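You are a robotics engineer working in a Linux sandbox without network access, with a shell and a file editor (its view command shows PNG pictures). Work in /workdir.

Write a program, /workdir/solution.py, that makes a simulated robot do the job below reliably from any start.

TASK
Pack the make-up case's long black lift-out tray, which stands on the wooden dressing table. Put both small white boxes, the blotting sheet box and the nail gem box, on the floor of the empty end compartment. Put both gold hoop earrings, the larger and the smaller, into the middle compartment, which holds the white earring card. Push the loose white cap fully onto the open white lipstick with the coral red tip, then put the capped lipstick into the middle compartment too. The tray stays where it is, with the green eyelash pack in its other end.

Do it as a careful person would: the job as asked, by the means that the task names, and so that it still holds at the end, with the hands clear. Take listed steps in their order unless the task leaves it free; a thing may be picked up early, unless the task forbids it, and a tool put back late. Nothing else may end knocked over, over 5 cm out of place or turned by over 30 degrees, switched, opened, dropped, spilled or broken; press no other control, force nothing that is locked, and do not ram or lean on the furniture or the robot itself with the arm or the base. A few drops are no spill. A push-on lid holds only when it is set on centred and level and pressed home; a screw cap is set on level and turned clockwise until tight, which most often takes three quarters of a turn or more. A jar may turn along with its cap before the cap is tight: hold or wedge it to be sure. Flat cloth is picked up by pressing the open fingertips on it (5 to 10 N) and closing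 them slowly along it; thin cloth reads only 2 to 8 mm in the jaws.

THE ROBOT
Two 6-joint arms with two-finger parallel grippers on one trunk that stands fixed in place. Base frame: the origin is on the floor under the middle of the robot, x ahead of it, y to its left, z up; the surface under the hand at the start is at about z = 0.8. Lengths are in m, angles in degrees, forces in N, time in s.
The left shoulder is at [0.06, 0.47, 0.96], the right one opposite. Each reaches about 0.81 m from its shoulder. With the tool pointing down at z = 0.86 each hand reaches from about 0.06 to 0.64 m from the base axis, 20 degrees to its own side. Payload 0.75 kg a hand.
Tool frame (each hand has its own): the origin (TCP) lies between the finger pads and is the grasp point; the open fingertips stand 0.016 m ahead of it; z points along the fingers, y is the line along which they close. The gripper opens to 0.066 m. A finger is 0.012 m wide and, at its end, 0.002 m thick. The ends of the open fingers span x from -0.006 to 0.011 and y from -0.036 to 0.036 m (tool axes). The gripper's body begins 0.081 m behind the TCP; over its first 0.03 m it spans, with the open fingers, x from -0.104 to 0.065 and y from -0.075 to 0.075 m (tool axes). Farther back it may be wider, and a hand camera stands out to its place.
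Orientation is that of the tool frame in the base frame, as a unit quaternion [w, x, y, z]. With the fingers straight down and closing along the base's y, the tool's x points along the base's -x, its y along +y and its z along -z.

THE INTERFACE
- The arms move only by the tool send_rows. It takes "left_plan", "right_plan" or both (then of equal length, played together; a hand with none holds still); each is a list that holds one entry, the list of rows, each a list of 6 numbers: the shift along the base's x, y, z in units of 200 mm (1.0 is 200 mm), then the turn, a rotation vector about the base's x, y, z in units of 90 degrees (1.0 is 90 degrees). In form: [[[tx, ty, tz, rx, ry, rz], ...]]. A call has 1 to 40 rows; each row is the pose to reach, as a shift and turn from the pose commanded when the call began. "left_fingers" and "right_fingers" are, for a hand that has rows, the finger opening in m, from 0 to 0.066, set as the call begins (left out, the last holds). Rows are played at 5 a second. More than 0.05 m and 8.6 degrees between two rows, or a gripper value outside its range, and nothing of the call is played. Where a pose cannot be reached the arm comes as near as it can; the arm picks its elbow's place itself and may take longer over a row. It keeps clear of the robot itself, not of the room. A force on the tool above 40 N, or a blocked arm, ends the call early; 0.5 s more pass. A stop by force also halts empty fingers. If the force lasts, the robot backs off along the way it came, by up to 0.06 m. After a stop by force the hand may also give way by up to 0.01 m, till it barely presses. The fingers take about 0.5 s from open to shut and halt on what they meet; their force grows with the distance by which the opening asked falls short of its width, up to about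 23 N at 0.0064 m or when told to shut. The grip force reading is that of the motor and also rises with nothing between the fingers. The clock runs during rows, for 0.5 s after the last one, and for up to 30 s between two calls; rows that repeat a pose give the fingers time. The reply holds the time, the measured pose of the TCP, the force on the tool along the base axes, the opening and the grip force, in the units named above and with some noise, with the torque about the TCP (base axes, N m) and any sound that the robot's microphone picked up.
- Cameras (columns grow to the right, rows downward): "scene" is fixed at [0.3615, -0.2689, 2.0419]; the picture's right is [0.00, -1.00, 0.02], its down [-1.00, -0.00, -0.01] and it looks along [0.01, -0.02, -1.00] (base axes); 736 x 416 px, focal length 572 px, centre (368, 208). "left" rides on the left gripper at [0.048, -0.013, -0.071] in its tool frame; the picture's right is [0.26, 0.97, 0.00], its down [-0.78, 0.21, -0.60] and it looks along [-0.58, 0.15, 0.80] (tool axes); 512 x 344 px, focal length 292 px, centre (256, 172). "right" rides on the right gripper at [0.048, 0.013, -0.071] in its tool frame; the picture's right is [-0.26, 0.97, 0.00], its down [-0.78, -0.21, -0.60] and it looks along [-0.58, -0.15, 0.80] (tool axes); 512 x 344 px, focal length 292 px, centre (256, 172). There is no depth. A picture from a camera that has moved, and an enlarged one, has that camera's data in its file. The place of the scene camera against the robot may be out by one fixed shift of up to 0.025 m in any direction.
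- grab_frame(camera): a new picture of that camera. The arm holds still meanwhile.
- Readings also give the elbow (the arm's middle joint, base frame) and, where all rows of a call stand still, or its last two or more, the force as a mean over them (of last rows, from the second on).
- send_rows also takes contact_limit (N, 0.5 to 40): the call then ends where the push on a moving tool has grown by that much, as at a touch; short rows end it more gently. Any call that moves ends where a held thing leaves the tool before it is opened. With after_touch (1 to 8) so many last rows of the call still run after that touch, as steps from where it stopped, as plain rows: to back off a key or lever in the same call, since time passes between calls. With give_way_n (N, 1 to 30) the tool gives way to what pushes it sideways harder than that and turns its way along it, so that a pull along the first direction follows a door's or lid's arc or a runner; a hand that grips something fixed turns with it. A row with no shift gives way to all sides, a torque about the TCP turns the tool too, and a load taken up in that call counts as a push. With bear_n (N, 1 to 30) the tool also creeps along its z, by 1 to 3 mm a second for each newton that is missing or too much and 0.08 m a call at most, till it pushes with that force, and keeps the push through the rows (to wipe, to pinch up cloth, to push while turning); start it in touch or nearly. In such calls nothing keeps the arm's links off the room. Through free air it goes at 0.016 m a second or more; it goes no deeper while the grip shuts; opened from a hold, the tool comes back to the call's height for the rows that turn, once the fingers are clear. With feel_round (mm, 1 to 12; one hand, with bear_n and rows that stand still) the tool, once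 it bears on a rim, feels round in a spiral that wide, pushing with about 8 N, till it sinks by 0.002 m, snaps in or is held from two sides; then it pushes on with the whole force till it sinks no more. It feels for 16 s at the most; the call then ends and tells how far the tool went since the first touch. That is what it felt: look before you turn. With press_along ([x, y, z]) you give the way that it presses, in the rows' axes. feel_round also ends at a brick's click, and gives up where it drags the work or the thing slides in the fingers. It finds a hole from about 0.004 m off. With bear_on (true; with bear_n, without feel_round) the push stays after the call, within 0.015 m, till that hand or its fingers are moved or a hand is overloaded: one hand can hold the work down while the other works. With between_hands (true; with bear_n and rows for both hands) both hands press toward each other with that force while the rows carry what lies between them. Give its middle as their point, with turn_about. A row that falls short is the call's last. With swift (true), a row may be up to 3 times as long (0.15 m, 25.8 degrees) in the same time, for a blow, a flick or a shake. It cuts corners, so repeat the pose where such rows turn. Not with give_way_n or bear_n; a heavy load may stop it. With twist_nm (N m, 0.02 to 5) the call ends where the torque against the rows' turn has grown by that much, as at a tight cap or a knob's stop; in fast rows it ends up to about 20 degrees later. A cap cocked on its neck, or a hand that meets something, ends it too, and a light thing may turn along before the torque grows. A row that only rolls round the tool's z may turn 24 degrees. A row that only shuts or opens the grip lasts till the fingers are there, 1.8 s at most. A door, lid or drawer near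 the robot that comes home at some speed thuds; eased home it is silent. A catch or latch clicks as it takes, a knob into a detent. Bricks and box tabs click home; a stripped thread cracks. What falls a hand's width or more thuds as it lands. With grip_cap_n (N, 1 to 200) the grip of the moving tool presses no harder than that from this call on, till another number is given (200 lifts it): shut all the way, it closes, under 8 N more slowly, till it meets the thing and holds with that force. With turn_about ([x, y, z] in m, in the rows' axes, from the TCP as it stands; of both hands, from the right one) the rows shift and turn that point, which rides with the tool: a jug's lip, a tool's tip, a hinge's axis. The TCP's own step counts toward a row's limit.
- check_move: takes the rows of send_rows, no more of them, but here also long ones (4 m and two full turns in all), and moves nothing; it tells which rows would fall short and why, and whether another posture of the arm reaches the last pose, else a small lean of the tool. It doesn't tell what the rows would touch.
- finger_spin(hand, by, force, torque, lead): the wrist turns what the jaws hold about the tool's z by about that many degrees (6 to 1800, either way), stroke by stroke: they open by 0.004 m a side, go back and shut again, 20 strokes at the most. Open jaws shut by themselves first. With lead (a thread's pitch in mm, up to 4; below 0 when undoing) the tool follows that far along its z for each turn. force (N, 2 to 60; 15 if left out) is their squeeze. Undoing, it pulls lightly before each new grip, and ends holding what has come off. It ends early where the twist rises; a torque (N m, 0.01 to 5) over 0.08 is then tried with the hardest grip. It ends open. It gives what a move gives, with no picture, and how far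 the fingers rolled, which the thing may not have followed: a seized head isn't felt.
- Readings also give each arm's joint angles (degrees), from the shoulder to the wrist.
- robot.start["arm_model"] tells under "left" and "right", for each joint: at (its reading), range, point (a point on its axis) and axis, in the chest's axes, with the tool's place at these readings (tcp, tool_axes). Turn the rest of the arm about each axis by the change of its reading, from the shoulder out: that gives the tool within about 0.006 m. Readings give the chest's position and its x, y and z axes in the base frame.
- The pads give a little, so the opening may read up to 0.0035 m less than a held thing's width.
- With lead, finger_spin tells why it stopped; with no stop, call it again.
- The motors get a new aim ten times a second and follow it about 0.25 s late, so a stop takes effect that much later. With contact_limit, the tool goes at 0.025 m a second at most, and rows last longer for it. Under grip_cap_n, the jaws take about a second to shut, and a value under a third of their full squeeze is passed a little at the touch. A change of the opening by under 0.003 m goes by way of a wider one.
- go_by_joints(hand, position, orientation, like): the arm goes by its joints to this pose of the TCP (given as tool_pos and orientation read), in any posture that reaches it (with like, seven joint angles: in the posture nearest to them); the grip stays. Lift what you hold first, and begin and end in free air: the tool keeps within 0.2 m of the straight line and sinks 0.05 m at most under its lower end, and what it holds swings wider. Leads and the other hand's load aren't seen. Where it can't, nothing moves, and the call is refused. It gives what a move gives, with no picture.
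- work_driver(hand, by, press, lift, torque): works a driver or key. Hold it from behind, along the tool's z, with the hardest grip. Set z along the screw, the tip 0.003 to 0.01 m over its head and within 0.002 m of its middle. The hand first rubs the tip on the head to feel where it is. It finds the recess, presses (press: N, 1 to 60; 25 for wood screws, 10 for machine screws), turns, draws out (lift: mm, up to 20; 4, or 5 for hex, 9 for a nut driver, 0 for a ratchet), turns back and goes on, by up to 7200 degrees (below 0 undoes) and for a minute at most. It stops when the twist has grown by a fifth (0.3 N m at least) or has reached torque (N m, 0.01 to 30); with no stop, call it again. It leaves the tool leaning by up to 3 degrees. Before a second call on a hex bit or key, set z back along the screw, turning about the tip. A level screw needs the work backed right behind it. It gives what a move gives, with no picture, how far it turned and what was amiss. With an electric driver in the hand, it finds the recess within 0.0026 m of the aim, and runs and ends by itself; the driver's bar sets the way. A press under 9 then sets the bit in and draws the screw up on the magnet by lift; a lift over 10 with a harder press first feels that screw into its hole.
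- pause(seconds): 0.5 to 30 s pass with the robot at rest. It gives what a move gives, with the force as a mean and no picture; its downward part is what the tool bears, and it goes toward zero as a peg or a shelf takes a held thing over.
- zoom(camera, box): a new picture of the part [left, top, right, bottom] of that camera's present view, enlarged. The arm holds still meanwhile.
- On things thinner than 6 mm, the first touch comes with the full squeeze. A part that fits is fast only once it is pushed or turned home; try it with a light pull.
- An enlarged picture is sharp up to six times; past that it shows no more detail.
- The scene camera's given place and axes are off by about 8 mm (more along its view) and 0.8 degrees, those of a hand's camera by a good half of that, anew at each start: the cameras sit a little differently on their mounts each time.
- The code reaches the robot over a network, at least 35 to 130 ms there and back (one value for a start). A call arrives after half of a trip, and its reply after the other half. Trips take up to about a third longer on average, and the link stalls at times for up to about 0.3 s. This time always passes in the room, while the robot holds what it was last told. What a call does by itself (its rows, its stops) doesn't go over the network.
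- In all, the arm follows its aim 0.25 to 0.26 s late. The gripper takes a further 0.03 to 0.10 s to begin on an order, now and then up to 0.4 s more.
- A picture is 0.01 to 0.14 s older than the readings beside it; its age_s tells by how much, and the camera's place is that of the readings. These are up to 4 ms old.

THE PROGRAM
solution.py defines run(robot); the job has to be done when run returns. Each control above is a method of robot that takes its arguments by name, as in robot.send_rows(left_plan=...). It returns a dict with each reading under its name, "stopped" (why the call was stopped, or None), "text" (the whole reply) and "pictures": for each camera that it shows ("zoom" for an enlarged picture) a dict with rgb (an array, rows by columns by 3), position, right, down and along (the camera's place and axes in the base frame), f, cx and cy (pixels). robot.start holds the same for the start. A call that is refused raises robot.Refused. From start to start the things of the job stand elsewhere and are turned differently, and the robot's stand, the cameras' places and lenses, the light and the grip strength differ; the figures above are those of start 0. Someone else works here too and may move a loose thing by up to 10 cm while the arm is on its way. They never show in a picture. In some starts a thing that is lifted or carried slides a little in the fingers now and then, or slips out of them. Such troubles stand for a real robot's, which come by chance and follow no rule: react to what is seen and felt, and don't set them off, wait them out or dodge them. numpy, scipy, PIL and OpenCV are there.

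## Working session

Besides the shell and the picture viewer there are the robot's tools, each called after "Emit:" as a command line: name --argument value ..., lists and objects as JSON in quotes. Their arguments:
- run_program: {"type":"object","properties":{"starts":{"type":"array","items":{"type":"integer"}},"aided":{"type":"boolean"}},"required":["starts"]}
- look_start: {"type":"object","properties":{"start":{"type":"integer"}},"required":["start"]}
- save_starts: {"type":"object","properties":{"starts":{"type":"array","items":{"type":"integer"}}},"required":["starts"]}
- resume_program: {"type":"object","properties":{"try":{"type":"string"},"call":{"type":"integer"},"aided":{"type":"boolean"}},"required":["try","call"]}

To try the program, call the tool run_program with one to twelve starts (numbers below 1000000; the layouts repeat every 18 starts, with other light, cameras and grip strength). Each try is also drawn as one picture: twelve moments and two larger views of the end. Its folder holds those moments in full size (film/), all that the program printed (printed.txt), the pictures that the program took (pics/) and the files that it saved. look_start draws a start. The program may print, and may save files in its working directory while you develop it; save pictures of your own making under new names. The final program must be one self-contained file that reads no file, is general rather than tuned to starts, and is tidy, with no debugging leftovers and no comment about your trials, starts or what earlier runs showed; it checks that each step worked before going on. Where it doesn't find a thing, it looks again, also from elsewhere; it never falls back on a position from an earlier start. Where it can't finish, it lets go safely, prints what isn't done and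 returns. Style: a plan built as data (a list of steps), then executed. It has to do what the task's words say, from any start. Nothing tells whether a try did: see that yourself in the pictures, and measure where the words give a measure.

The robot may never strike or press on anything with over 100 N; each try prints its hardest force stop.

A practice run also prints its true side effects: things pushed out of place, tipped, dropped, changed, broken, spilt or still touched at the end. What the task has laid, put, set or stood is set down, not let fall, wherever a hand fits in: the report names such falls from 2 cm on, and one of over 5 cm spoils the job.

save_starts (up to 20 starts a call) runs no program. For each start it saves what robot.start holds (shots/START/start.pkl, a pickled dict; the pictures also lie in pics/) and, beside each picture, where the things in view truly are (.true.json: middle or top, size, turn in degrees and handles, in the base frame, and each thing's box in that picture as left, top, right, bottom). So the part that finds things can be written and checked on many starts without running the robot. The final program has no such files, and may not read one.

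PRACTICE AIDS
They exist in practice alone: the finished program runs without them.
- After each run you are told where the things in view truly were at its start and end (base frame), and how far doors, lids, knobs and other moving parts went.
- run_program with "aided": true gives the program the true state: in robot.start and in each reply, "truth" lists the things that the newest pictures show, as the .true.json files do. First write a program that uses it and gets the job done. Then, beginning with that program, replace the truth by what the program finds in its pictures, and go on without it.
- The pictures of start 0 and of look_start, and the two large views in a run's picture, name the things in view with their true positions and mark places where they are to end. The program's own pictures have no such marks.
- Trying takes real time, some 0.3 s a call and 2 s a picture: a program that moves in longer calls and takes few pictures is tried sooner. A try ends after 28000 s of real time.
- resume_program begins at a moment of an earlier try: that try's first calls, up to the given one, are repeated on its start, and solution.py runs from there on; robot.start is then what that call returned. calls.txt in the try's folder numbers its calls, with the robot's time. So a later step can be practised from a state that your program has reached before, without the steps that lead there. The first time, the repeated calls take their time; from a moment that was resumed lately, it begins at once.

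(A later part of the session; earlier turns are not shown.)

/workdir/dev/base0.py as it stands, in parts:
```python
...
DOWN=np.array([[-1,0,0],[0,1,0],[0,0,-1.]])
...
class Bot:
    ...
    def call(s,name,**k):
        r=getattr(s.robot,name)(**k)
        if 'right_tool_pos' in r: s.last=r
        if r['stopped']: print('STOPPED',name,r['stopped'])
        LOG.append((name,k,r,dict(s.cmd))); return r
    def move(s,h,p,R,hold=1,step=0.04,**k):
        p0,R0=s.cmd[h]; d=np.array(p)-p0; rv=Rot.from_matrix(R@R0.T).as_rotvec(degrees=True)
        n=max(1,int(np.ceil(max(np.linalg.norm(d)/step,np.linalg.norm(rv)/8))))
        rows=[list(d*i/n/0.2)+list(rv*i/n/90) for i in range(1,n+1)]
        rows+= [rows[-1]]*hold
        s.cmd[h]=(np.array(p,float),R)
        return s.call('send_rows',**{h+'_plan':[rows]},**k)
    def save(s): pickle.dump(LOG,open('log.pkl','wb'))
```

View /tmp/m0.png

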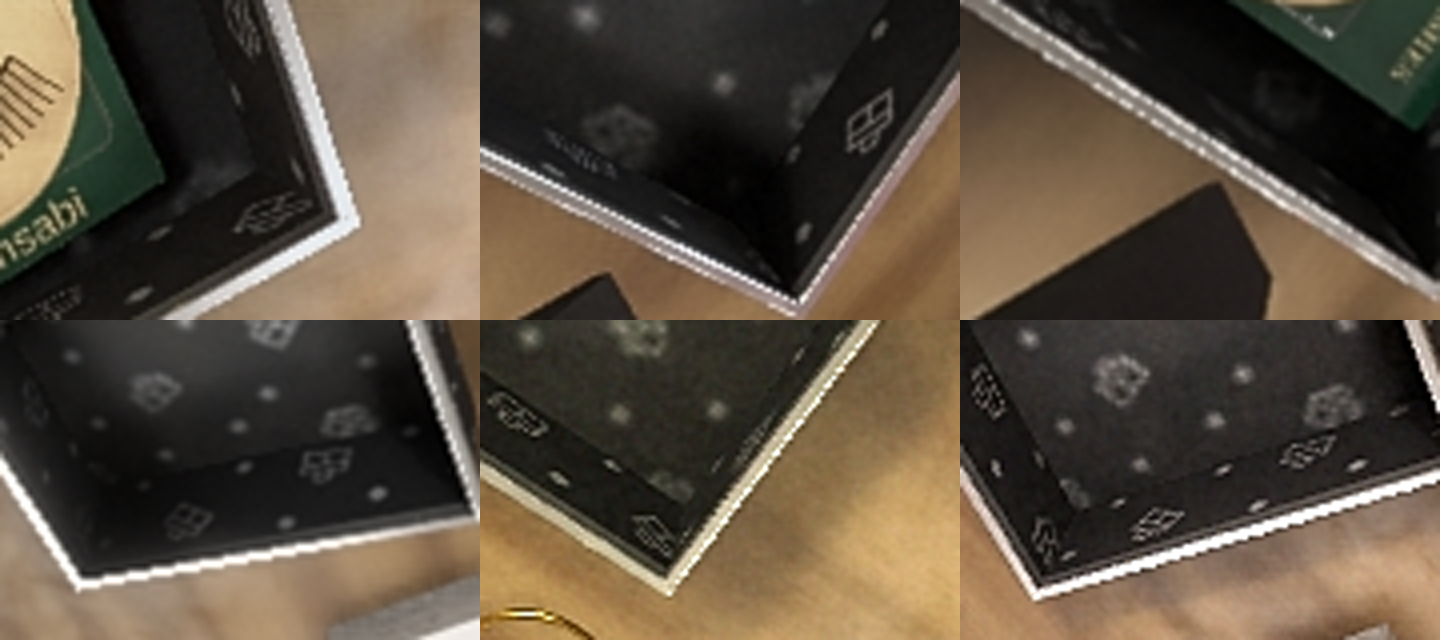

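```bash
cd /workdir && cat > dev/cal0.py <<'E'
import pickle,sys,numpy as np,cv2
from scipy.spatial.transform import Rotation as Rot
from scipy.optimize import least_squares
from scipy.ndimage import map_coordinates
np.set_printoptions(precision=2,suppress=True,linewidth=170)
def quatR(q): return Rot.from_quat([q[1],q[2],q[3],q[0]]).as_matrix()
def proj(P,pos,R,p):
    c=(P-pos)@R; return np.stack([p['cx']+p['f']*c[...,0]/c[...,2],p['cy']+p['f']*c[...,1]/c[...,2]],-1)
def samp(im,uv): return map_coordinates(im,[uv[...,1]-.5,uv[...,0]-.5],order=1,cval=np.nan)
def rim(t):
    a=np.radians(t['yaw']); u=np.array([np.cos(a),np.sin(a),0]); v=np.array([-u[1],u[0],0]); c=np.array(t['centre'][:2]+[0.852])
    P=[];N=[]
    for s in (1,-1):
        for k in np.linspace(-.165,.165,45): P.append(c+k*u+s*.067*v); N.append(s*v)
        for k in np.linspace(-.06,.06,20): P.append(c+k*v+s*.1735*u); N.append(s*u)
    return np.array(P),np.array(N)
def normals(P,N,pos,R,p):
    uv=proj(P,pos,R,p); T=np.cross(N,[0,0,1.]); t=proj(P+1e-3*T,pos,R,p)-uv; n=np.stack([t[:,1],-t[:,0]],1); n/=np.linalg.norm(n,axis=1)[:,None]
    n*=np.sign(((proj(P+1e-3*N,pos,R,p)-uv)*n).sum(1))[:,None]; return uv,n
def load(run):
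    L=pickle.load(open(run+'/log.pkl','rb')); T={t['name']:t for t in L[0][2]['truth']}; out=[]; last=L[0][2]
    for n,k,r,c in L:
        if 'right_tool_pos' in r: last=r
        if n=='grab_frame':
            h=k['camera']; out.append(dict(h=h,p=r['pictures'][h],tcp=np.array(last[h+'_tool_pos']),Rt=quatR(last[h+'_orientation']),q=np.array(last[h+'_joint angles']),F=last[h+'_contact_force'],M=last[h+'_moment'],cmd=c[h]))
    return L[0][2],T,out
def fit(o,T,fmask):
    p=o['p']; g=cv2.GaussianBlur(p['rgb'][...,2].astype('f4'),(0,0),0.7); g=np.log(g+15); g[fmask]=np.nan
    R0=np.stack([p['right'],p['down'],p['along']],1); pos0=p['position']; P,N=rim(T['lift-out tray'])
    def pose(x):
        dR=Rot.from_rotvec(x[:3],degrees=True).as_matrix(); return o['tcp']+dR@(pos0-o['tcp'])+x[3:]*1e-3,dR@R0
    gb=np.log(cv2.GaussianBlur(p['rgb'][...,2].astype('f4'),(0,0),1.5)+15); gb[fmask]=np.nan
    best=[]
    for a in np.arange(-8,8.1,1):
      for b in np.arange(-8,8.1,1):
        for c in np.arange(-6,6.1,2):
            x=np.array([a,b,c,0,0,0.]); uv,n=normals(P[::2],N[::2],*pose(x),p)
            best.append((np.nansum(np.clip(samp(gb,uv+3*n)-samp(gb,uv-4*n),0,1)),x))
    x=max(best,key=lambda b:b[0])[1]
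    for w in (14,8,4,3):
        uv,n=normals(P,N,*pose(x),p); s=np.arange(-w,w+.01,.25)
        pr=samp(g,uv[:,None]+s[None,:,None]*n[:,None]); lin=np.exp(pr)
        d=pr[:,8:]-pr[:,:-8]; ok=~np.isnan(d).any(1); d=np.nan_to_num(d); i=d.argmax(1); ok&=d.max(1)>0.45
        e=np.zeros(len(P))
        for j in np.where(ok)[0]:
            seg=lin[j,i[j]:i[j]+9]; lv=seg[0]+min(0.5*(seg.max()-seg[0]),35); k=np.argmax(seg>=lv); e[j]=s[i[j]+k]-.25*(seg[k]-lv)/max(seg[k]-seg[k-1],1e-6)
        E=(uv+e[:,None]*n)[ok]; nn=n[ok]
        res=lambda x:np.r_[((proj(P[ok],*pose(x),p)-E)*nn).sum(1),x[:3]/15,x[3:]/15]
        r=least_squares(res,x,loss='cauchy',f_scale=max(w/6,.5)); x=r.x
    rr=r.fun[:-6]; inl=abs(rr)<1.2; J=r.jac; sd=np.sqrt(np.diag(np.linalg.inv(J.T@J)))
    o.update(x=x,P=P[ok][inl],E=E[inl],n=nn[inl],sd=sd,rms=rr[inl].std(),pose=pose(x))
if __name__=='__main__':
  for run in sys.argv[1:]:
    st,T,obs=load(run); ims=[]
    for h in ('right','left'):
        O=[o for o in obs if o['h']==h]
        if not O: continue
        m=np.percentile([o['p']['rgb'][...,0] for o in O],85,axis=0)<75; m[:80]=0; m=cv2.dilate(m.astype('u1'),np.ones((5,5)))>0
        for o in O:
            fit(o,T,m); print(h,o['q'][[0,1,3,4,5,6]].round(0),'w',o['x'],'tool',o['Rt'].T@o['x'][:3],'sd %.1f'%o['sd'][:3].max(),len(o['E']),'%.2f'%o['rms'])
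            im=o['p']['rgb'].copy()
            for u in o['E']: cv2.circle(im,(int(u[0]),int(u[1])),2,(0,255,0),-1)
            ims.append(im[::2,::2])
    pickle.dump((st['arm_model'],T,obs),open(run+'/fit.pkl','wb'))
    cv2.imwrite(run+'/fit.png',np.vstack([np.hstack(ims[i:i+4]) for i in range(0,len(ims),4)])[...,::-1])
E
python3 dev/cal0.py runs/003_start0 runs/003_start14 runs/003_start11
```

```text
right [ 11. -14. 112.   1.  86.  57.] w [-1.84 -0.93  1.24  1.42  6.75 -7.53] tool [ 0.67 -2.02 -1.11] sd 0.7 64 0.16
right [ 31.  -5. 104.   3.  82.  42.] w [-1.47 -1.08  1.28 -0.25  6.67 -8.  ] tool [ 1.28 -1.3  -1.27] sd 1.7 56 0.31
right [ 27. -14. 108.   8.  78.  49.] w [-1.47 -1.36  1.29 -0.47  7.32 -7.18] tool [ 0.84 -1.55 -1.59] sd 1.1 62 0.27
right [ 45.  -1. 110. -24.  83.  -9.] w [-1.26  0.54  1.37  0.67  1.43 -5.67] tool [ 0.62  0.8  -1.66] sd 4.2 46 0.19
right [ 52.  -2. 110. -18.  79.  28.] w [-0.92  0.82  1.66 -0.24  0.67  0.  ] tool [ 0.35  0.56 -1.96] sd 5.0 49 0.26
right [ 44.  -6. 101.  -9.  84.  11.] w [-0.66  0.67  1.61 -0.06  0.48  0.11] tool [ 0.12  0.67 -1.74] sd 3.8 48 0.23
right [ -2. -24. 117.   5.  79. -26.] w [-0.75 -0.55  1.21 -3.77  4.11 -4.6 ] tool [ 0.7  -0.18 -1.34] sd 1.6 49 0.20
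right [-28. -25. 122.  33.  93.   6.] w [ 0.14 -1.21  1.27 -0.08  1.31 -7.09] tool [-0.45 -0.06 -1.7 ] sd 2.1 70 0.26
right [ 35.  -2. 105.  -0.  79.  -5.] w [-0.13  0.63  1.91 -1.71 -1.65 -1.47] tool [-0.24  0.57 -1.92] sd 4.1 47 0.18
right [ 39.  -2.  98. -18. 102.  -0.] w [-0.89 -1.24  1.39 -4.68 -0.42 -8.2 ] tool [ 1.78 -0.77 -0.7 ] sd 1.6 59 0.21
right [ 44.  -8. 109.  -6.  80.   9.] w [-0.43  0.64  1.88 -0.54 -0.99 -0.69] tool [-0.03  0.57 -1.95] sd 4.0 54 0.19
right [ 34.  -8. 106.  -4.  88.  79.] w [-1.45 -1.14  1.26  1.84  4.88 -7.54] tool [ 0.16 -1.96 -1.06] sd 0.7 76 0.25
right [ 56. -14. 119. -15.  62. 102.] w [-1.43  1.27  1.43 10.11  4.83 -0.25] tool [ 1.56  0.48 -1.74] sd 1.2 80 0.25
right [ 37.  -5. 104. -12.  87.  78.] w [-1.62 -0.79  1.22  3.11  4.87 -7.7 ] tool [ 0.51 -1.82 -1.08] sd 0.6 70 0.19
right [-31. -23. 124.  32.  77. -11.] w [-0.72 -1.37  1.08 -0.82  5.89 -7.09] tool [-0.12 -0.79 -1.71] sd 3.2 44 0.17
right [ 10. -14. 120.  14.  72.  32.] w [-1.1  -0.89  1.22  0.97  4.75 -6.77] tool [ 0.74 -0.99 -1.41] sd 0.8 63 0.27
right [55.  7. 84. -5. 80. 33.] w [-0.51  1.99  0.47  5.28 -2.77 -5.98] tool [-0.39  2.03 -0.39] sd 1.0 52 0.25
right [ 47. -10. 113.   4.  47.  72.] w [  2.73  -1.11   0.92   0.04 -10.87 -14.97] tool [-3.01  0.57 -0.4 ] sd 4.7 44 0.38
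right [ 47. -15. 108.   7.  66.   1.] w [-1.14  1.61  0.89  3.1   1.57 -0.12] tool [-0.56  2.04 -0.45] sd 1.0 89 0.34
right [ 42.  -5.  97.  -2.  79. -38.] w [-0.17  1.46  0.68  3.29 -2.47 -8.05] tool [-1.48  0.32 -0.57] sd 0.6 121 0.30
right [ 54.   3.  90. -10.  76.  38.] w [-0.53  1.68  0.32  0.01 -1.55  0.34] tool [-0.09  1.75 -0.35] sd 3.5 26 0.21
right [ 64.  10.  78. -13.  85. -14.] w [  0.17   1.42   1.01   6.03 -10.36  -9.89] tool [-1.49 -0.1  -0.92] sd 0.7 77 0.19
right [ 67.  35.  56. -11.  68.  81.] w [ -4.5   -2.47  -0.62   1.11   7.59 -18.51] tool [ 3.84 -3.17 -1.4 ] sd 2.3 37 0.42
right [ 33.  -5. 100.  17.  77.  47.] w [ 0.03  1.29  0.47  2.22  0.91 -8.16] tool [ 0.37  1.32 -0.04] sd 5.0 51 0.18
right [ 65.  24.  73. -18.  82. -19.] w [-2.33  1.21  0.34  5.43 -0.49 -4.2 ] tool [-0.98  2.2  -1.1 ] sd 0.5 73 0.41
right [ 64.  20.  67. -16. 104.  44.] w [  3.08  -0.92   1.41  -1.62 -22.54 -10.95] tool [-2.71 -2.15 -0.61] sd 1.5 53 0.31
right [ 63.  16.  80. -15.  88.  48.] w [  3.23  -1.79   1.88   0.12 -23.28 -14.98] tool [-2.82 -2.92 -0.86] sd 1.4 53 0.38
right [50. 11. 81. -5. 93.  7.] w [ -0.21   0.1    0.33  -1.01  -4.82 -11.36] tool [ 0.11  0.18 -0.34] sd 4.1 68 0.20
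right [48.  1. 91. -4. 79. -4.] w [  0.36   0.65   0.85   1.71  -5.29 -11.34] tool [-0.85  0.05 -0.74] sd 3.5 65 0.20
right [ 47.  -4. 102.  -1.  68.  52.] w [-0.2   1.76  0.37 -0.19 -1.48  0.05] tool [ 0.3   1.79 -0.1 ] sd 3.9 44 0.22
right [ 31.  -9. 108.  23.  65. -12.] w [ 1.27  3.31  1.3   9.79 -1.77 -5.57] tool [-3.1   2.12  0.42] sd 0.8 75 0.24
right [ 63.   5.  87. -10.  71.   6.] w [-2.27  0.83  0.36  2.58  3.31 -3.93] tool [ 0.25  2.28 -0.82] sd 1.2 56 0.40
left [ 69.  25.  66. -21.  95.   6.] w [-0.41 -1.04 -0.08  3.62 -1.59 -0.94] tool [-0.73 -0.81 -0.27] sd 0.9 69 0.19
left [ 73.  38.  50. -18.  69. 105.] w [ 0.88 -0.74  0.81  6.53 -1.69  2.55] tool [-0.51 -1.3  -0.15] sd 0.4 60 0.20
left [ 68.  42.  44. -12.  70.  87.] w [  3.58  -2.79   1.11   1.82 -10.66   0.85] tool [-2.52 -3.79  1.06] sd 4.9 27 0.63
left [ 60.  38.  41.  -3.  97. 102.] w [-0.68 -0.6   0.83  5.52  7.71  1.85] tool [ 0.88 -0.06 -0.86] sd 1.0 53 0.40
left [ 62.  36.  42.  -6.  97. -12.] w [-0.03  2.26  0.51 11.5  -2.2   4.54] tool [ 2.15  0.69 -0.55] sd 1.3 56 0.36
left [62. 15. 81. -8. 72. -8.] w [-0.23  2.28 -0.06 10.18  0.95  7.95] tool [ 2.21  0.54 -0.26] sd 1.0 63 0.32
left [62. 29. 60.  2. 69. 30.] w [ 1.37  1.25  1.17  3.15 -1.36 13.86] tool [-0.91  1.51 -1.3 ] sd 2.8 44 0.36
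left [58. 30. 50.  9. 77. 83.] w [ 0.83  0.51  0.57 10.43 -0.19 -0.11] tool [-0.91 -0.15 -0.66] sd 1.2 62 0.22
left [63. 30. 48. -6. 85. 68.] w [ 0.5  -1.51  0.64  4.14  1.92 -1.93] tool [-0.45 -1.65 -0.17] sd 2.8 50 0.17
left [64. 34. 53. -1. 69. 58.] w [ 2.18 -0.49 -0.24  3.21 -2.15 11.06] tool [-2.09 -0.09  0.82] sd 2.9 30 0.50
left [55. 17. 68. -3. 91. -0.] w [-0.08 -0.98  0.16  2.98 -1.26 -1.63] tool [-0.76 -0.62 -0.15] sd 3.2 64 0.19
left [62. 27. 68. -0. 66. 86.] w [ 0.88 -1.15  0.31  5.3   0.66 -1.25] tool [-0.35 -1.43  0.19] sd 0.7 58 0.18
left [ 66.  31.  52. -14.  89.  71.] w [ 0.21 -1.86  0.31  1.09  1.12  1.61] tool [-0.1  -1.89 -0.21] sd 2.7 56 0.17
left [43. -4. 98. 21. 66. 13.] w [ 0.02  0.93 -0.17 10.27  0.46  1.77] tool [ 0.35  0.83 -0.29] sd 0.8 78 0.29
left [52. 18. 67.  3. 92. 72.] w [-1.7  -1.18  0.19  3.94 10.94 -3.55] tool [ 2.01 -0.54 -0.08] sd 5.2 41 0.43
left [48.  8. 80.  8. 82. 17.] w [-0.07  0.83  0.06 10.23  0.63  0.52] tool [ 0.46  0.65 -0.24] sd 1.4 68 0.27
right [56.  8. 82. -5. 81. 33.] w [-0.72  0.24 -1.25  4.82 -0.7   1.94] tool [0.78 0.48 1.14] sd 0.6 63 0.17
right [ 49.  -9. 112.   2.  47.  74.] w [-0.71 -0.34 -0.71  1.04 -1.38 -0.86] tool [ 0.53 -0.87  0.27] sd 4.1 40 0.16
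right [ 44.  -3.  95.  -3.  79. -36.] w [-1.4   0.11 -1.32 -0.25  0.33  1.26] tool [0.25 1.57 1.1 ] sd 0.7 117 0.30
right [ 55.   5.  88. -10.  76.  39.] w [ 1.29 -1.24 -1.58 -0.02 -6.8   0.93] tool [-0.42 -1.52  1.79] sd 3.9 24 0.49
right [ 68.  38.  52. -11.  70.  80.] w [ -6.26  -4.11  -3.44   5.88  18.99 -13.46] tool [ 5.81 -5.83  0.22] sd 1.7 53 0.33
right [48.  2. 90. -4. 80. -3.] w [-1.03 -0.77 -1.26 -1.5   0.32 -0.72] tool [1.42 0.42 1.03] sd 2.3 58 0.18
right [ 48.  -2. 100.  -2.  68.  53.] w [-0.85 -0.84 -1.03  0.14 -0.47  0.18] tool [ 0.93 -1.06  0.71] sd 4.1 48 0.20
right [ 32.  -8. 107.  22.  65. -10.] w [-0.9   0.82 -0.44 -0.36 -0.99 -0.87] tool [0.44 0.99 0.71] sd 2.0 78 0.17
right [ 64.   6.  85. -10.  71.   6.] w [-2.53 -0.23 -1.3   1.18  7.95  7.36] tool [1.78 2.19 0.46] sd 1.4 58 0.41
right [ 71.  37.  46. -14.  78.  94.] w [-1.05 -0.71 -1.79  6.01  2.07  0.95] tool [ 1.04 -1.54  1.17] sd 0.7 78 0.22
right [ 38.  -7. 118.  13.  47. -32.] w [-1.18  0.58 -0.36 -1.6   1.71  0.04] tool [0.15 1.32 0.31] sd 0.7 77 0.17
right [ 64.  28.  68. -24.  92.   6.] w [-2.41 -1.   -1.65  2.08 10.17  6.52] tool [1.97 2.14 1.04] sd 1.7 43 0.48
right [62. 24. 72. -7. 69. 36.] w [-0.76 -0.35 -0.87  4.31  1.3   0.55] tool [1.05 0.   0.6 ] sd 0.7 56 0.23
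right [53. 14. 74. -4. 90. 78.] w [-1.03 -1.39 -1.27  0.5  -1.26  0.82] tool [ 0.43 -1.73  1.2 ] sd 3.4 44 0.23
right [ 62.   7.  91. -13.  53.  33.] w [-1.29  0.42 -0.25  3.74  0.65  5.96] tool [ 0.87  1.07 -0.13] sd 2.7 37 0.33
right [ 60.  -4. 109.  -0.  43.  34.] w [-0.49  0.15 -0.25  2.35 -1.26  0.17] tool [0.47 0.28 0.14] sd 0.6 77 0.20
left [61. 27. 64.  2. 68. 30.] w [ 1.8   2.6   0.2   1.56 -2.58 13.75] tool [-0.38  3.04 -0.8 ] sd 2.7 41 0.32
left [58. 27. 54.  9. 75. 82.] w [ 0.55 -1.21 -0.32 -3.83  1.42  5.89] tool [-0.06 -1.08  0.84] sd 3.8 59 0.17
left [63. 28. 52. -6. 83. 68.] w [ 0.71 -1.06  0.02 -5.24 -1.18  4.38] tool [-0.58 -1.08  0.37] sd 1.1 58 0.13
left [63. 32. 56. -1. 68. 58.] w [  2.85  -2.9    0.29 -13.47  -9.53   7.71] tool [-2.99 -2.43  1.31] sd 2.2 35 0.35
left [54. 15. 71. -3. 90. -1.] w [-0.14 -1.06 -0.55 -6.53  0.8   3.12] tool [-0.75 -0.75  0.57] sd 4.3 55 0.12
left [ 63.  37.  44. -17. 106.   9.] w [-0.17 -1.18 -0.31 -6.46  4.12  4.46] tool [-0.82 -0.92 -0.04] sd 1.2 66 0.13
left [ 66.  31.  56. -14.  88.  70.] w [-1.19 -1.27 -0.54 -4.96  4.29  6.97] tool [ 1.39 -1.16  0.18] sd 0.9 62 0.41
left [ 59.  30.  48.  -6. 100.  83.] w [-1.19 -0.65 -0.05 -0.42  2.55  8.79] tool [ 1.35 -0.09 -0.08] sd 1.4 46 0.36
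left [ 63.  33.  41. -10. 100.  66.] w [-0.35 -0.65  0.16 -3.84  0.28  8.93] tool [ 0.37 -0.62 -0.22] sd 1.4 45 0.30
left [58. 19. 65. -4. 87. 68.] w [-0.95 -1.18 -0.25 -2.9   4.01  4.47] tool [ 1.17 -0.97  0.21] sd 1.9 52 0.34
left [57. 18. 74. -5. 82. 56.] w [ 0.5  -1.32 -0.41 -3.84 -1.89  4.57] tool [-0.48 -1.29  0.52] sd 1.5 56 0.13
left [51. 15. 70. -1. 95. 19.] w [-4.79  0.44 -1.81 -3.21  0.6   2.24] tool [ 4.31 -2.21  1.71] sd 3.6 56 0.40
left [48. 10. 77.  9. 82. 48.] w [ 0.63  0.01 -0.5  -0.39 -0.08  8.44] tool [-0.61  0.14  0.5 ] sd 2.7 72 0.15
left [ 59.  28.  49.  -4.  95. 102.] w [-1.37 -0.64  0.01  1.43  4.58  9.87] tool [ 1.44  0.47 -0.13] sd 1.5 53 0.28
left [60. 20. 63. -3. 86. 97.] w [-2.09 -1.29 -0.46 -1.18  9.2   7.91] tool [2.46 0.3  0.32] sd 1.5 58 0.37
left [ 76.   3.  97. -29.  60.  63.] w [-0.01 -0.83 -0.49 -5.81  1.08  5.22] tool [ 0.02 -0.76  0.6 ] sd 0.5 57 0.14
```

```bash
cd /workdir && cat > dev/cal1.py <<'E'
import sys; sys.path.insert(0,'dev')
from cal0 import *
J6=[0,1,3,4,5,6]
def chain(am,q):
    R=np.eye(3); t=np.zeros(3); A=[];P=[]
    for j in J6:
        a=np.array(am['axis'][j]); a/=np.linalg.norm(a); p=np.array(am['point'][j])+[0,0,0.96]
        A.append(R@a); P.append(R@p+t)
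        Rj=Rot.from_rotvec(a*np.radians(q[j]-am['at'][j])).as_matrix(); t=t+R@(p-Rj@p); R=R@Rj
    return np.array(A),np.array(P),R@(np.array(am['tcp'])+[0,0,0.96])+t,R@np.array(am['tool_axes']).T
def grav(A,P,tcp,Rt):
    coms=[((P[1]+P[2])/2,0.8,1),((P[2]+P[4])/2,0.75,2),(P[4]+0.08*Rt[:,2]-0.015*Rt[:,0],0.8,5)]
    tau=np.zeros(6)
    for c,m,last in coms:
        for j in range(last+1): tau[j]+=A[j]@np.cross(c-P[j],[0,0,-9.81*m])
    return tau
if __name__=='__main__':
  for run in sys.argv[1:]:
    am,T,obs=pickle.load(open(run+'/fit.pkl','rb'))
    for h in ('right','left'):
        O=[o for o in obs if o['h']==h]
        if not O: continue
        for o in O:
            o['A'],o['Pj'],tcp,Rt=chain(am[h],o['q']); o['g']=grav(o['A'],o['Pj'],tcp,Rt)
        for mode in (0,1):
            def res(x,split=False):
                out=[]
                for o in O:
                    p=o['p']; R=np.stack([p['right'],p['down'],p['along']],1); pos=p['position']+o['Rt']@x[9:12]*1e-3
                    R=Rot.from_rotvec(o['Rt']@x[6:9],degrees=True).as_matrix()@R
                    dq=np.radians(x[:6]+mode*x[12:18]*o['g']*[0,.3,.3,2,2,2])
                    for j in range(5,-1,-1):
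                        Rj=Rot.from_rotvec(o['A'][j]*dq[j]).as_matrix(); pos=o['Pj'][j]+Rj@(pos-o['Pj'][j]); R=Rj@R
                    c=np.array(T['lift-out tray']['centre']); Pw=c+(o['P']-c)@Rot.from_rotvec([0,0,x[18]],degrees=True).as_matrix().T
                    out.append(((proj(Pw,pos,R,p)-o['E'])*o['n']).sum(1))
                if split: return out
                return np.r_[np.concatenate(out),x[:6]/3,x[6:9]/.4,x[9:12]/3,x[12:18]/2,x[18]/.3]
            r=least_squares(res,np.zeros(19),loss='soft_l1'); r=least_squares(res,r.x,loss='cauchy')
            print(run,h,'dq',r.x[:6],'cam',r.x[6:12],'flex',r.x[12:18]); print('   ',np.array([np.median(abs(e)) for e in res(r.x,True)]))
E
python3 dev/cal1.py runs/003_start0 runs/003_start14 runs/003_start11
```

```text
runs/003_start0 right dq [ 0.3   0.52 -0.59 -0.84  0.49 -0.67] cam [-0.04 -0.52 -0.05  1.6   4.32  7.32] flex [0. 0. 0. 0. 0. 0.]
    [0.47 0.29 0.35 0.3  0.46 0.15 0.45 0.88 0.35 0.57 0.46 0.43 0.16 0.25 0.81 0.35]
runs/003_start0 right dq [ 0.24  0.89 -0.34 -0.76  0.19 -0.79] cam [-0.01 -0.23 -0.05  0.9   4.35  4.68] flex [-0.   -0.09 -0.1  -0.39 -0.01  0.45]
    [0.5  0.33 0.35 0.16 0.23 0.2  0.24 0.25 0.3  0.25 0.38 0.25 0.18 0.4  0.78 0.16]
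runs/003_start14 right dq [-0.48 -0.03 -0.15  0.53  1.12 -0.51] cam [-0.84  0.11  0.02 -1.59 -4.05  9.12] flex [0. 0. 0. 0. 0. 0.]
    [0.22 0.61 0.63 0.41 0.48 0.33 0.63 0.29 0.34 0.83 0.48 0.22 0.19 0.68 0.27 0.73]
runs/003_start14 right dq [-0.5  -0.35 -3.35  0.58  0.81 -0.72] cam [-0.64  0.15  0.02 -0.84 -3.25  8.4 ] flex [-0.    0.15  3.19 -0.43 -0.26 -0.33]
    [0.28 0.19 0.31 0.24 0.44 0.24 0.27 0.32 0.19 0.24 0.45 0.29 0.25 0.37 0.3  0.33]
runs/003_start14 left dq [ 0.16 -0.   -0.36 -0.84  0.42  0.2 ] cam [ 0.06 -0.26  0.06 -4.01 -0.11  2.55] flex [0. 0. 0. 0. 0. 0.]
    [0.31 0.42 0.56 0.4  0.29 0.31 0.82 0.35 0.42 0.38 0.23 0.36 0.43 0.4  0.46 0.4 ]
runs/003_start14 left dq [ 0.04  0.47  1.5  -0.64  0.21  0.19] cam [ 0.25 -0.33  0.04 -3.56  0.89  0.57] flex [ 0.   -0.13 -1.72 -0.18  0.34 -2.08]
    [0.27 0.32 0.78 0.43 0.23 0.29 0.97 0.37 0.27 0.66 0.18 0.4  0.38 0.37 0.47 0.42]
runs/003_start11 right dq [ 0.37  0.09 -0.23 -1.44  0.73  1.03] cam [-0.42  0.4   0.07 -3.9   0.17 -0.34] flex [0. 0. 0. 0. 0. 0.]
    [0.12 0.36 0.58 0.4  0.42 0.27 0.24 0.39 0.26 0.24 0.15 1.51 0.19 0.43 1.01 0.69]
runs/003_start11 right dq [ 0.31  0.27 -0.89 -1.36  0.78  1.  ] cam [-0.34  0.21  0.   -2.95  0.38  0.31] flex [-0.   -0.06  0.39  0.02  0.35 -0.05]
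    [0.16 0.23 0.34 0.41 0.51 0.24 0.31 0.25 0.24 0.32 0.1  0.6  0.27 0.26 0.42 0.28]
runs/003_start11 left dq [ 0.24  0.26 -0.55 -1.07  0.75  0.62] cam [ 0.22  0.06  0.04  4.28 -4.69 -7.37] flex [-0.  0.  0.  0.  0.  0.]
    [0.46 0.23 0.44 0.23 0.25 0.18 0.36 0.33 0.17 0.32 0.21 0.46 0.15 0.17 0.17 0.07]
runs/003_start11 left dq [ 0.23  0.24 -1.4  -1.06  0.9   0.51] cam [ 0.32 -0.01  0.06  4.36 -4.07 -5.98] flex [-0.   -0.03  0.64  0.18  0.21  0.52]
    [0.43 0.26 0.4  0.17 0.27 0.17 0.44 0.33 0.19 0.33 0.21 0.36 0.14 0.17 0.21 0.12]
```

View /workdir/runs/003_start14/fit.png

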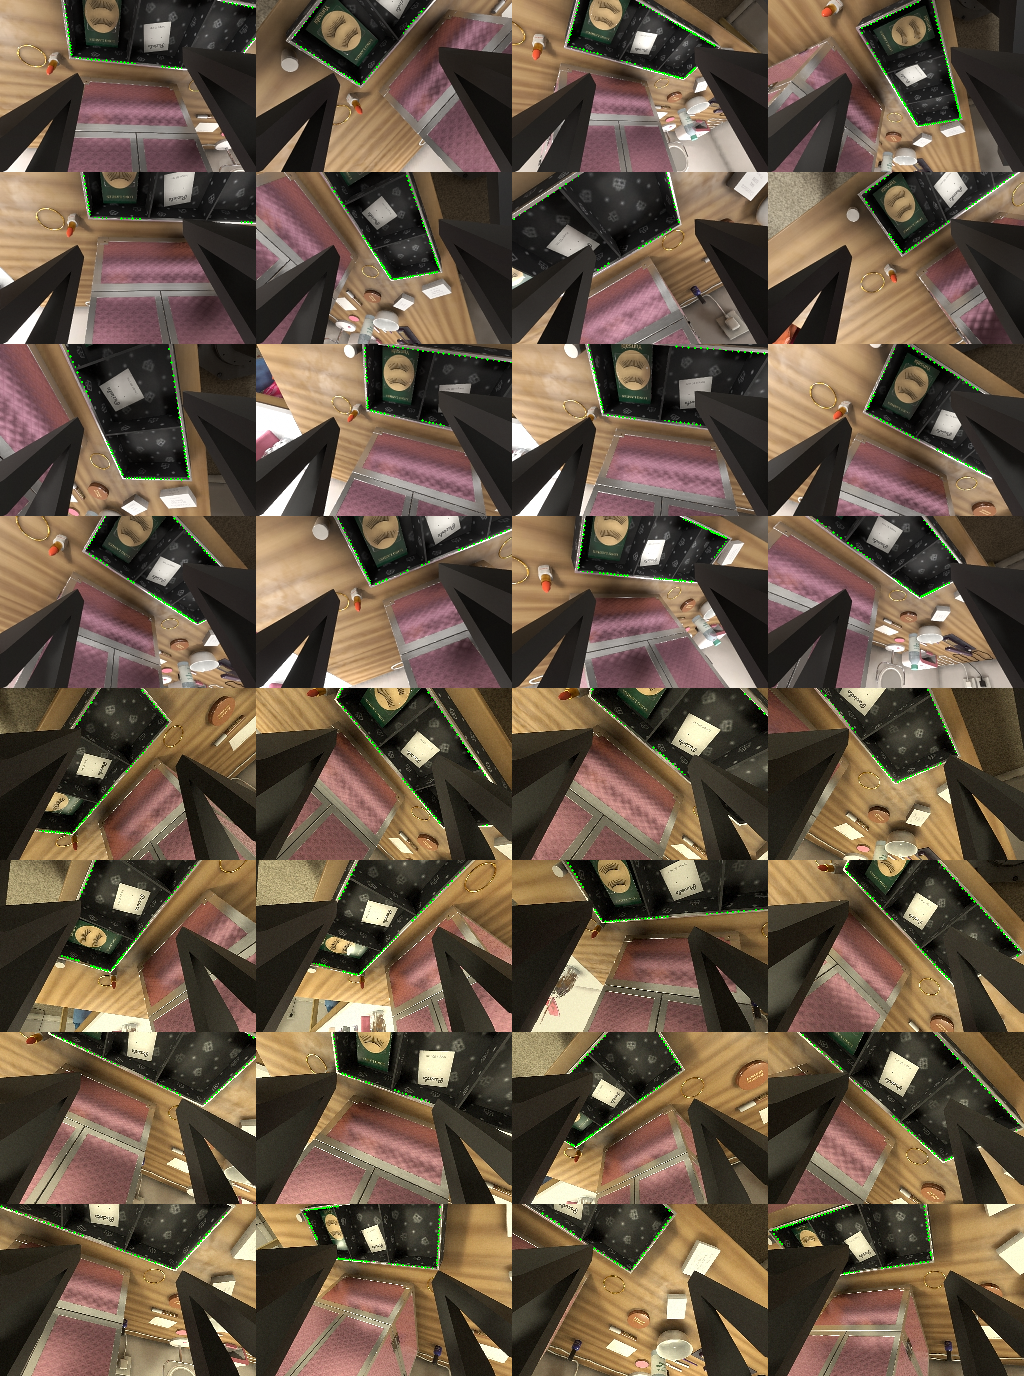

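```bash
cd /workdir && cat > dev/fric0.py <<'E'
import sys; sys.path.insert(0,'dev')
from cal1 import *
def jac(am,q):
    A,P,t,R=chain(am,q); return np.vstack([np.cross(A,t-P).T,A.T]),t,R
def ik(am,q,p,R):
    q=np.array(q,float)
    for i in range(8):
        J,t,Rt=jac(am,q); q[J6]+=np.degrees(np.linalg.solve(J,np.r_[p-t,Rot.from_matrix(R@Rt.T).as_rotvec()]))
    return q
if __name__=='__main__':
  for run in sys.argv[1:]:
    L=pickle.load(open(run+'/log.pkl','rb')); am=L[0][2]['arm_model']; prev={}
    for n,k,r,c in L:
        if n!='send_rows': continue
        h='left' if 'left_plan' in k else 'right'
        q=np.array(r[h+'_joint angles']); J,t,R=jac(am[h],q)
        qc=ik(am[h],q,*c[h]); tau=J.T@np.r_[r[h+'_contact_force'],r[h+'_moment']]
        print(h[0],'fk',(t-r[h+'_tool_pos'])*1e3,'moved',np.sign(qc-prev.get(h,qc))[J6].astype(int),'lag',(qc-q)[J6],'tau',tau); prev[h]=qc
E
python3 dev/fric0.py runs/003_start0 runs/003_start14 | cut -c1-190 | sed -n '1,22p;45,60p'
```

```text
r fk [0.21 0.04 0.18] moved [0 0 0 0 0 0] lag [ 0.21  0.08 -0.25 -0.08 -0.08  0.37] tau [-0.02  0.92  4.68  0.07  1.79 -0.06]
r fk [-0.06  0.2  -0.29] moved [-1 -1  1  1 -1 -1] lag [ 0.11  0.24  0.53  0.66  0.24 -0.7 ] tau [-0.52 -1.62 -2.29  1.08  0.06 -0.01]
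r fk [-0.05  0.2   0.45] moved [ 1 -1 -1 -1 -1  1] lag [ 0.11  0.24  0.53  0.56  0.24 -0.6 ] tau [-0.57 -1.45 -1.91  0.89  0.09  0.01]
r fk [-0.6   0.15 -0.24] moved [ 1 -1  1  1 -1  1] lag [-0.08  0.13  0.35  1.1   0.2  -0.53] tau [ 1.4  -1.53  0.4  -0.25  0.91 -0.06]
r fk [-0.68  0.16  0.38] moved [ 1  1 -1  1 -1 -1] lag [-0.08  0.13  0.45  1.1   0.2  -0.63] tau [ 1.08 -1.13  0.3  -0.22  0.91 -0.05]
r fk [0.2  0.   0.02] moved [-1  1 -1 -1  1 -1] lag [-0.09  0.04  0.23  0.36  0.74 -0.6 ] tau [-0.45 -0.92 -1.71  0.82 -0.31 -0.03]
r fk [-0.09  0.07  0.28] moved [ 1  1 -1 -1  1  1] lag [ 0.11  0.28  0.65 -0.18  0.12  0.17] tau [-0.15 -1.61 -2.21 -0.06 -0.58 -0.07]
r fk [ 0.07 -0.19 -0.1 ] moved [-1  1  1  1 -1  1] lag [-0.49  0.34  0.49  0.5  -0.38 -0.26] tau [ 0.04 -1.66 -1.94  0.05  0.4  -0.04]
r fk [ 0.22 -0.01  0.06] moved [ 1  1 -1  1 -1 -1] lag [ 0.01  0.15 -0.41  0.49 -0.24 -0.33] tau [-0.15  1.05  5.12 -0.38  3.03 -0.  ]
r fk [-0.02  0.01 -0.5 ] moved [-1 -1  1  1 -1  1] lag [-0.26 -1.49  0.46  0.44 -0.2  -0.12] tau [ 0.07 -0.19 -5.03  0.34 -2.83 -0.02]
r fk [-0.4  -0.04 -0.13] moved [ 1  1  1 -1  1 -1] lag [ 0.48  0.6   0.28 -0.73 -0.12  0.64] tau [-0.06 -1.32 -1.64 -0.37  0.23  0.03]
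r fk [-0.06  0.2   0.13] moved [ 1 -1 -1  1 -1  1] lag [ 0.21 -1.34 -0.76 -0.13  0.06  0.7 ] tau [-0.12  2.61  1.75  0.13 -0.13 -0.06]
r fk [ 0.04 -0.08 -0.14] moved [-1 -1 -1  1  1 -1] lag [-0.04 -1.37 -0.68  0.01  0.35  0.02] tau [ 0.45  2.86  2.4   0.42 -0.39  0.03]
r fk [0.21 0.18 0.28] moved [-1 -1  1  1 -1 -1] lag [ 0.06 -1.2   0.51 -0.21 -0.39  0.35] tau [ 0.04 -0.22 -4.64  0.21 -2.55  0.03]
r fk [-0.18 -0.32 -0.13] moved [-1 -1  1  1  1  1] lag [-0.05 -0.9   0.37  0.27  0.28  0.11] tau [-1.21  0.08 -4.02  0.75 -2.74 -0.  ]
r fk [ 0.19 -0.06 -0.08] moved [ 1  1 -1 -1 -1 -1] lag [ 0.34  0.33 -0.62 -0.36  0.12 -0.01] tau [0.22 0.66 4.74 0.34 2.6  0.1 ]
r fk [ 0.15 -0.49 -0.28] moved [ 1 -1 -1 -1  1  1] lag [ 0.27 -0.5  -0.38 -0.32  0.2   0.28] tau [-0.8   1.46  3.84  0.51  0.88 -0.09]
r fk [ 0.16  0.01 -0.42] moved [ 1 -1  1  1 -1  1] lag [ 0.22 -1.23  0.09  0.13 -0.1   0.39] tau [ 0.2  -0.38 -5.5  -0.38 -3.   -0.05]
r fk [ 0.17  0.   -0.  ] moved [-1  1 -1  1  1  1] lag [-0.49  0.03 -0.54  0.8   0.12 -0.2 ] tau [-0.1   0.88  3.38 -0.06  1.22 -0.02]
r fk [-0.37 -0.05  0.11] moved [ 1 -1  1 -1 -1  1] lag [ 0.18 -1.47  0.5   0.04 -0.81  0.14] tau [ 0.14  0.01 -3.68 -0.26 -2.03  0.08]
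r fk [ 0.06 -0.02  0.08] moved [-1  1 -1  1  1 -1] lag [-0.38  0.17 -0.49  0.18 -0.12 -0.1 ] tau [-0.06  1.01  5.11  0.84  2.32  0.03]
r fk [0.34 0.05 0.22] moved [-1 -1  1  1 -1 -1] lag [-0.05  0.51 -0.22  0.12  0.1  -0.34] tau [ 0.77 -0.54  1.22 -0.06  0.97 -0.  ]
l fk [ 0.46  0.15 -0.09] moved [ 1  1 -1  1 -1  1] lag [-0.18  0.77 -1.41  0.65  0.15 -0.41] tau [-2.23  2.5   6.67  0.17  5.71  0.03]
l fk [-0.14 -0.18 -0.52] moved [-1  1 -1  1  1 -1] lag [-0.46  1.3  -2.41  0.73  1.   -0.61] tau [-0.44  3.91  7.54  0.35  6.03 -0.01]
l fk [-0.56 -0.03 -0.5 ] moved [-1 -1 -1  1  1  1] lag [-0.48 -1.88 -0.43  1.04  0.03 -0.06] tau [ 0.76  4.62  2.93  0.24  0.3  -0.02]
l fk [-0.22 -0.19  0.67] moved [ 1 -1  1 -1 -1 -1] lag [ 0.65 -2.51  1.92 -1.56 -1.79  0.51] tau [ 0.26  1.85 -0.3   0.22 -1.67  0.01]
l fk [-0.23 -0.01 -0.1 ] moved [-1 -1  1 -1 -1  1] lag [ 0.27 -1.86  1.43 -1.58 -1.71  1.35] tau [ 0.68 -0.92 -5.95  0.01 -3.9   0.03]
l fk [-0.2  -0.22  0.4 ] moved [-1  1 -1  1 -1  1] lag [ 0.32  0.73 -0.89 -0.89 -0.27  0.84] tau [ 0.22  2.4   6.61 -0.16  5.04 -0.09]
l fk [ 0.09 -0.01 -0.11] moved [-1 -1 -1  1  1  1] lag [-0.37  0.33 -0.73  0.71  0.34 -0.44] tau [ 1.01  1.    2.34  0.07  1.87 -0.08]
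l fk [-0.32 -0.34 -0.2 ] moved [ 1  1 -1 -1  1 -1] lag [ 0.12  0.71 -0.92 -0.21  0.63 -0.33] tau [-0.69  1.09  2.22  0.    1.63  0.06]
l fk [-0.07  0.13  0.05] moved [ 1  1  1  1 -1 -1] lag [ 0.35  1.06 -0.75 -0.09  0.48 -0.04] tau [-0.06 -3.17 -2.85 -0.14 -1.03 -0.01]
l fk [-0.13 -0.11  0.19] moved [-1 -1  1 -1  1 -1] lag [ 0.55 -1.79  1.12 -1.22 -0.81  0.6 ] tau [ 0.32 -0.62 -5.36  0.12 -4.43  0.  ]
l fk [-0.42 -0.03 -0.28] moved [ 1  1 -1  1 -1  1] lag [-0.19  0.95 -1.19  0.6   0.1  -0.44] tau [-0.94  1.83  5.33 -0.17  3.85  0.02]
l fk [ 0.28  0.14 -0.54] moved [ 1  1 -1 -1  1 -1] lag [ 0.17  1.2  -1.54 -0.23  0.66 -0.35] tau [-1.97  2.56  6.03  0.09  4.47  0.03]
l fk [ 0.4   0.18 -0.32] moved [-1 -1  1  1 -1 -1] lag [ 0.25 -0.72  0.35 -0.46 -0.21 -0.02] tau [-0.7  -0.07 -4.71  0.41 -3.48  0.  ]
l fk [-0.03  0.32 -0.62] moved [ 1  1 -1 -1  1  1] lag [ 0.11  0.69 -0.41  0.23 -0.02 -0.14] tau [ 0.1   1.6   5.7  -0.02  3.81  0.  ]
l fk [ 0.02 -0.09  0.45] moved [-1 -1  1  1 -1 -1] lag [ 0.4  -1.35  0.98 -0.75 -0.98  0.09] tau [-0.12 -0.99 -5.86  0.27 -3.81 -0.01]
l fk [-0.53 -0.09 -0.1 ] moved [-1 -1  1 -1  1  1] lag [ 1.22 -0.51  1.11 -1.08 -0.45  1.38] tau [ 0.16 -0.28 -3.98  0.39 -2.45  0.03]
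```

```bash
cd /workdir && python3 -c "
import pickle,numpy as np,cv2
from PIL import Image
ims=[]
for s,c in ((0,'right'),(1,'left'),(5,'right'),(13,'right')):
    p=pickle.load(open(f'shots/{s}/start.pkl','rb'))['pictures'][c]['rgb']
    for (x,y) in (((115,115),(325,70)) if c=='right' else ((115,65),(325,115))):
        ims+=[cv2.resize((255*(p[y:y+70,x:x+70]/255.)**.6).astype('uint8'),None,fx=5,fy=5,interpolation=cv2.INTER_CUBIC)]
im=np.vstack([np.hstack(ims[i:i+4]) for i in (0,4)])
Image.fromarray(im).save(f'/tmp/m0.png')
"
```

```text
(no output)
```

View /tmp/m0.png

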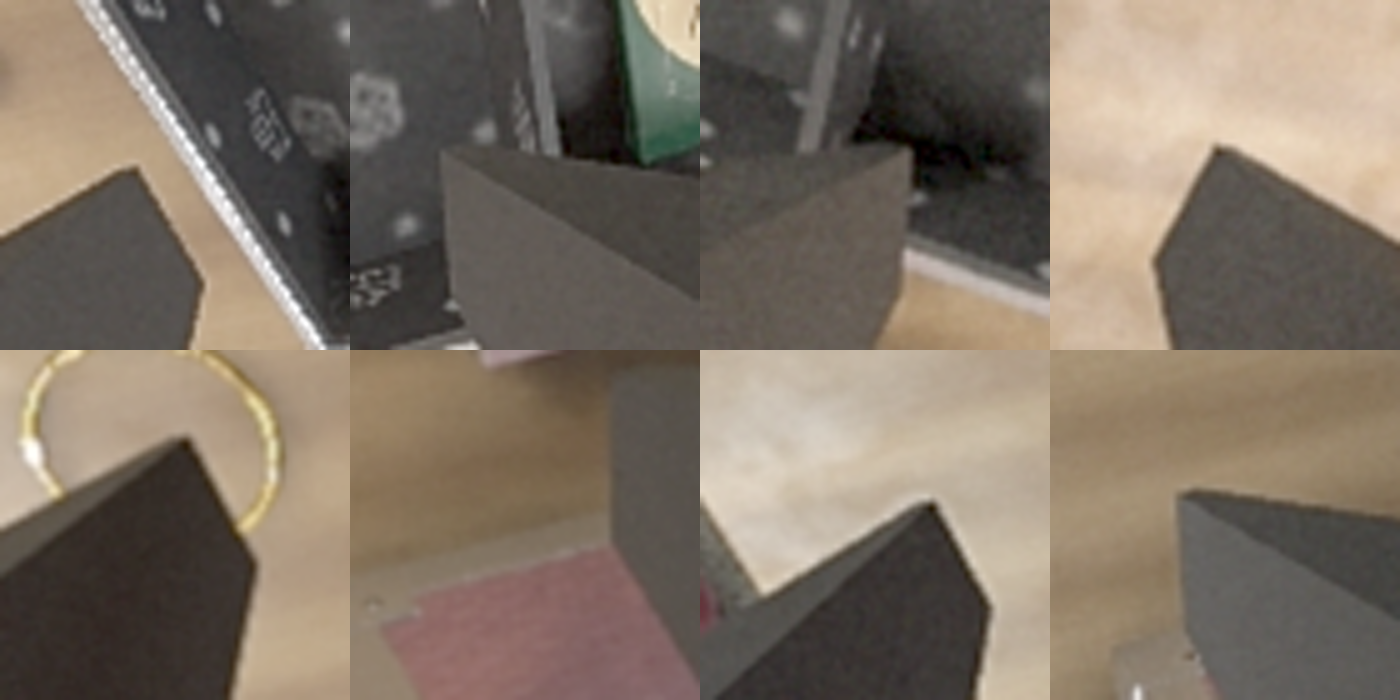

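```bash
cd /workdir && cat dev/base0.py > solution.py; cat >> solution.py <<'E'
J6=[0,1,3,4,5,6]
def chain(am,q):
    R=np.eye(3); t=np.zeros(3); A=[];P=[]
    for j in J6:
        a=np.array(am['axis'][j]); a/=np.linalg.norm(a); p=np.array(am['point'][j])+[0,0,0.96]
        A.append(R@a); P.append(R@p+t)
        Rj=Rot.from_rotvec(a*np.radians(q[j]-am['at'][j])).as_matrix(); t=t+R@(p-Rj@p); R=R@Rj
    return np.array(A),np.array(P),R@(np.array(am['tcp'])+[0,0,0.96])+t,R@np.array(am['tool_axes']).T
def ik(am,q,p,R):
    q=np.array(q,float)
    for i in range(8):
        A,P,t,Rt=chain(am,q); J=np.vstack([np.cross(A,t-P).T,A.T]); q[J6]+=np.degrees(np.linalg.solve(J,np.r_[p-t,Rot.from_matrix(R@Rt.T).as_rotvec()]))
    return q
def run(robot):
    b=Bot(robot); am=robot.start['arm_model']; h='right'
    def dq(d):
        q=ik(am[h],b.last[h+'_joint angles'],*b.cmd[h]); q[J6]+=d; _,_,p,R=chain(am[h],q); b.move(h,p,R,hold=0)
    try:
        b.move(h,[0.3,-0.45,1.0],DOWN)
        for p in ([0.36,-0.5,0.93],[0.62,-0.42,0.93]):
            b.move(h,p,DOWN)
            dq(np.array([3,-3,3,3,3,3]))
            for i in range(4): b.call('pause',seconds=0.5)
            b.call('pause',seconds=3)
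            for i in range(9): dq(-np.array([1,-1,1,1,1,1])*0.5)
            for i in range(3): b.call('pause',seconds=1)
            for i in range(9): dq(np.array([1,-1,1,1,1,1])*0.5)
            for i in range(2): b.call('pause',seconds=1)
            b.move(h,[p[0],p[1],0.86],DOWN,right_fingers=0.02)
            r=b.move(h,[p[0],p[1],0.79],DOWN,step=0.005,contact_limit=3); print(r['text'])
            b.call('grab_frame',camera=h)
            b.call('pause',seconds=1)
            r=b.call('send_rows',right_plan=[[[0]*6]*8],bear_n=3); print(r['text'])
            b.call('grab_frame',camera=h)
            r=b.call('send_rows',right_plan=[[[0,0,0.1*i,0,0,0] for i in range(1,6)]]); 
            b.cmd[h]=(np.array(r[h+'_tool_pos']),DOWN)
    finally:
        b.save()
E
cat > dev/fric1.py <<'E'
import sys; sys.path.insert(0,'dev')
from fric0 import *
for run in sys.argv[1:]:
    L=pickle.load(open(run+'/log.pkl','rb')); am=L[0][2]['arm_model']; h='right'
    for n,k,r,c in L:
        if n=='grab_frame': continue
        q=np.array(r[h+'_joint angles']); qc=ik(am[h],q,*c[h])
        print(n[0],'%.1f'%r['time'],'z %.4f'%r[h+'_tool_pos'][2],'q',q[J6].round(1).tolist(),'lag',(qc-q)[J6].round(1).tolist(),'F',r[h+'_contact_force'],r['stopped'] or '')
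E
```

```text
(no output)
```

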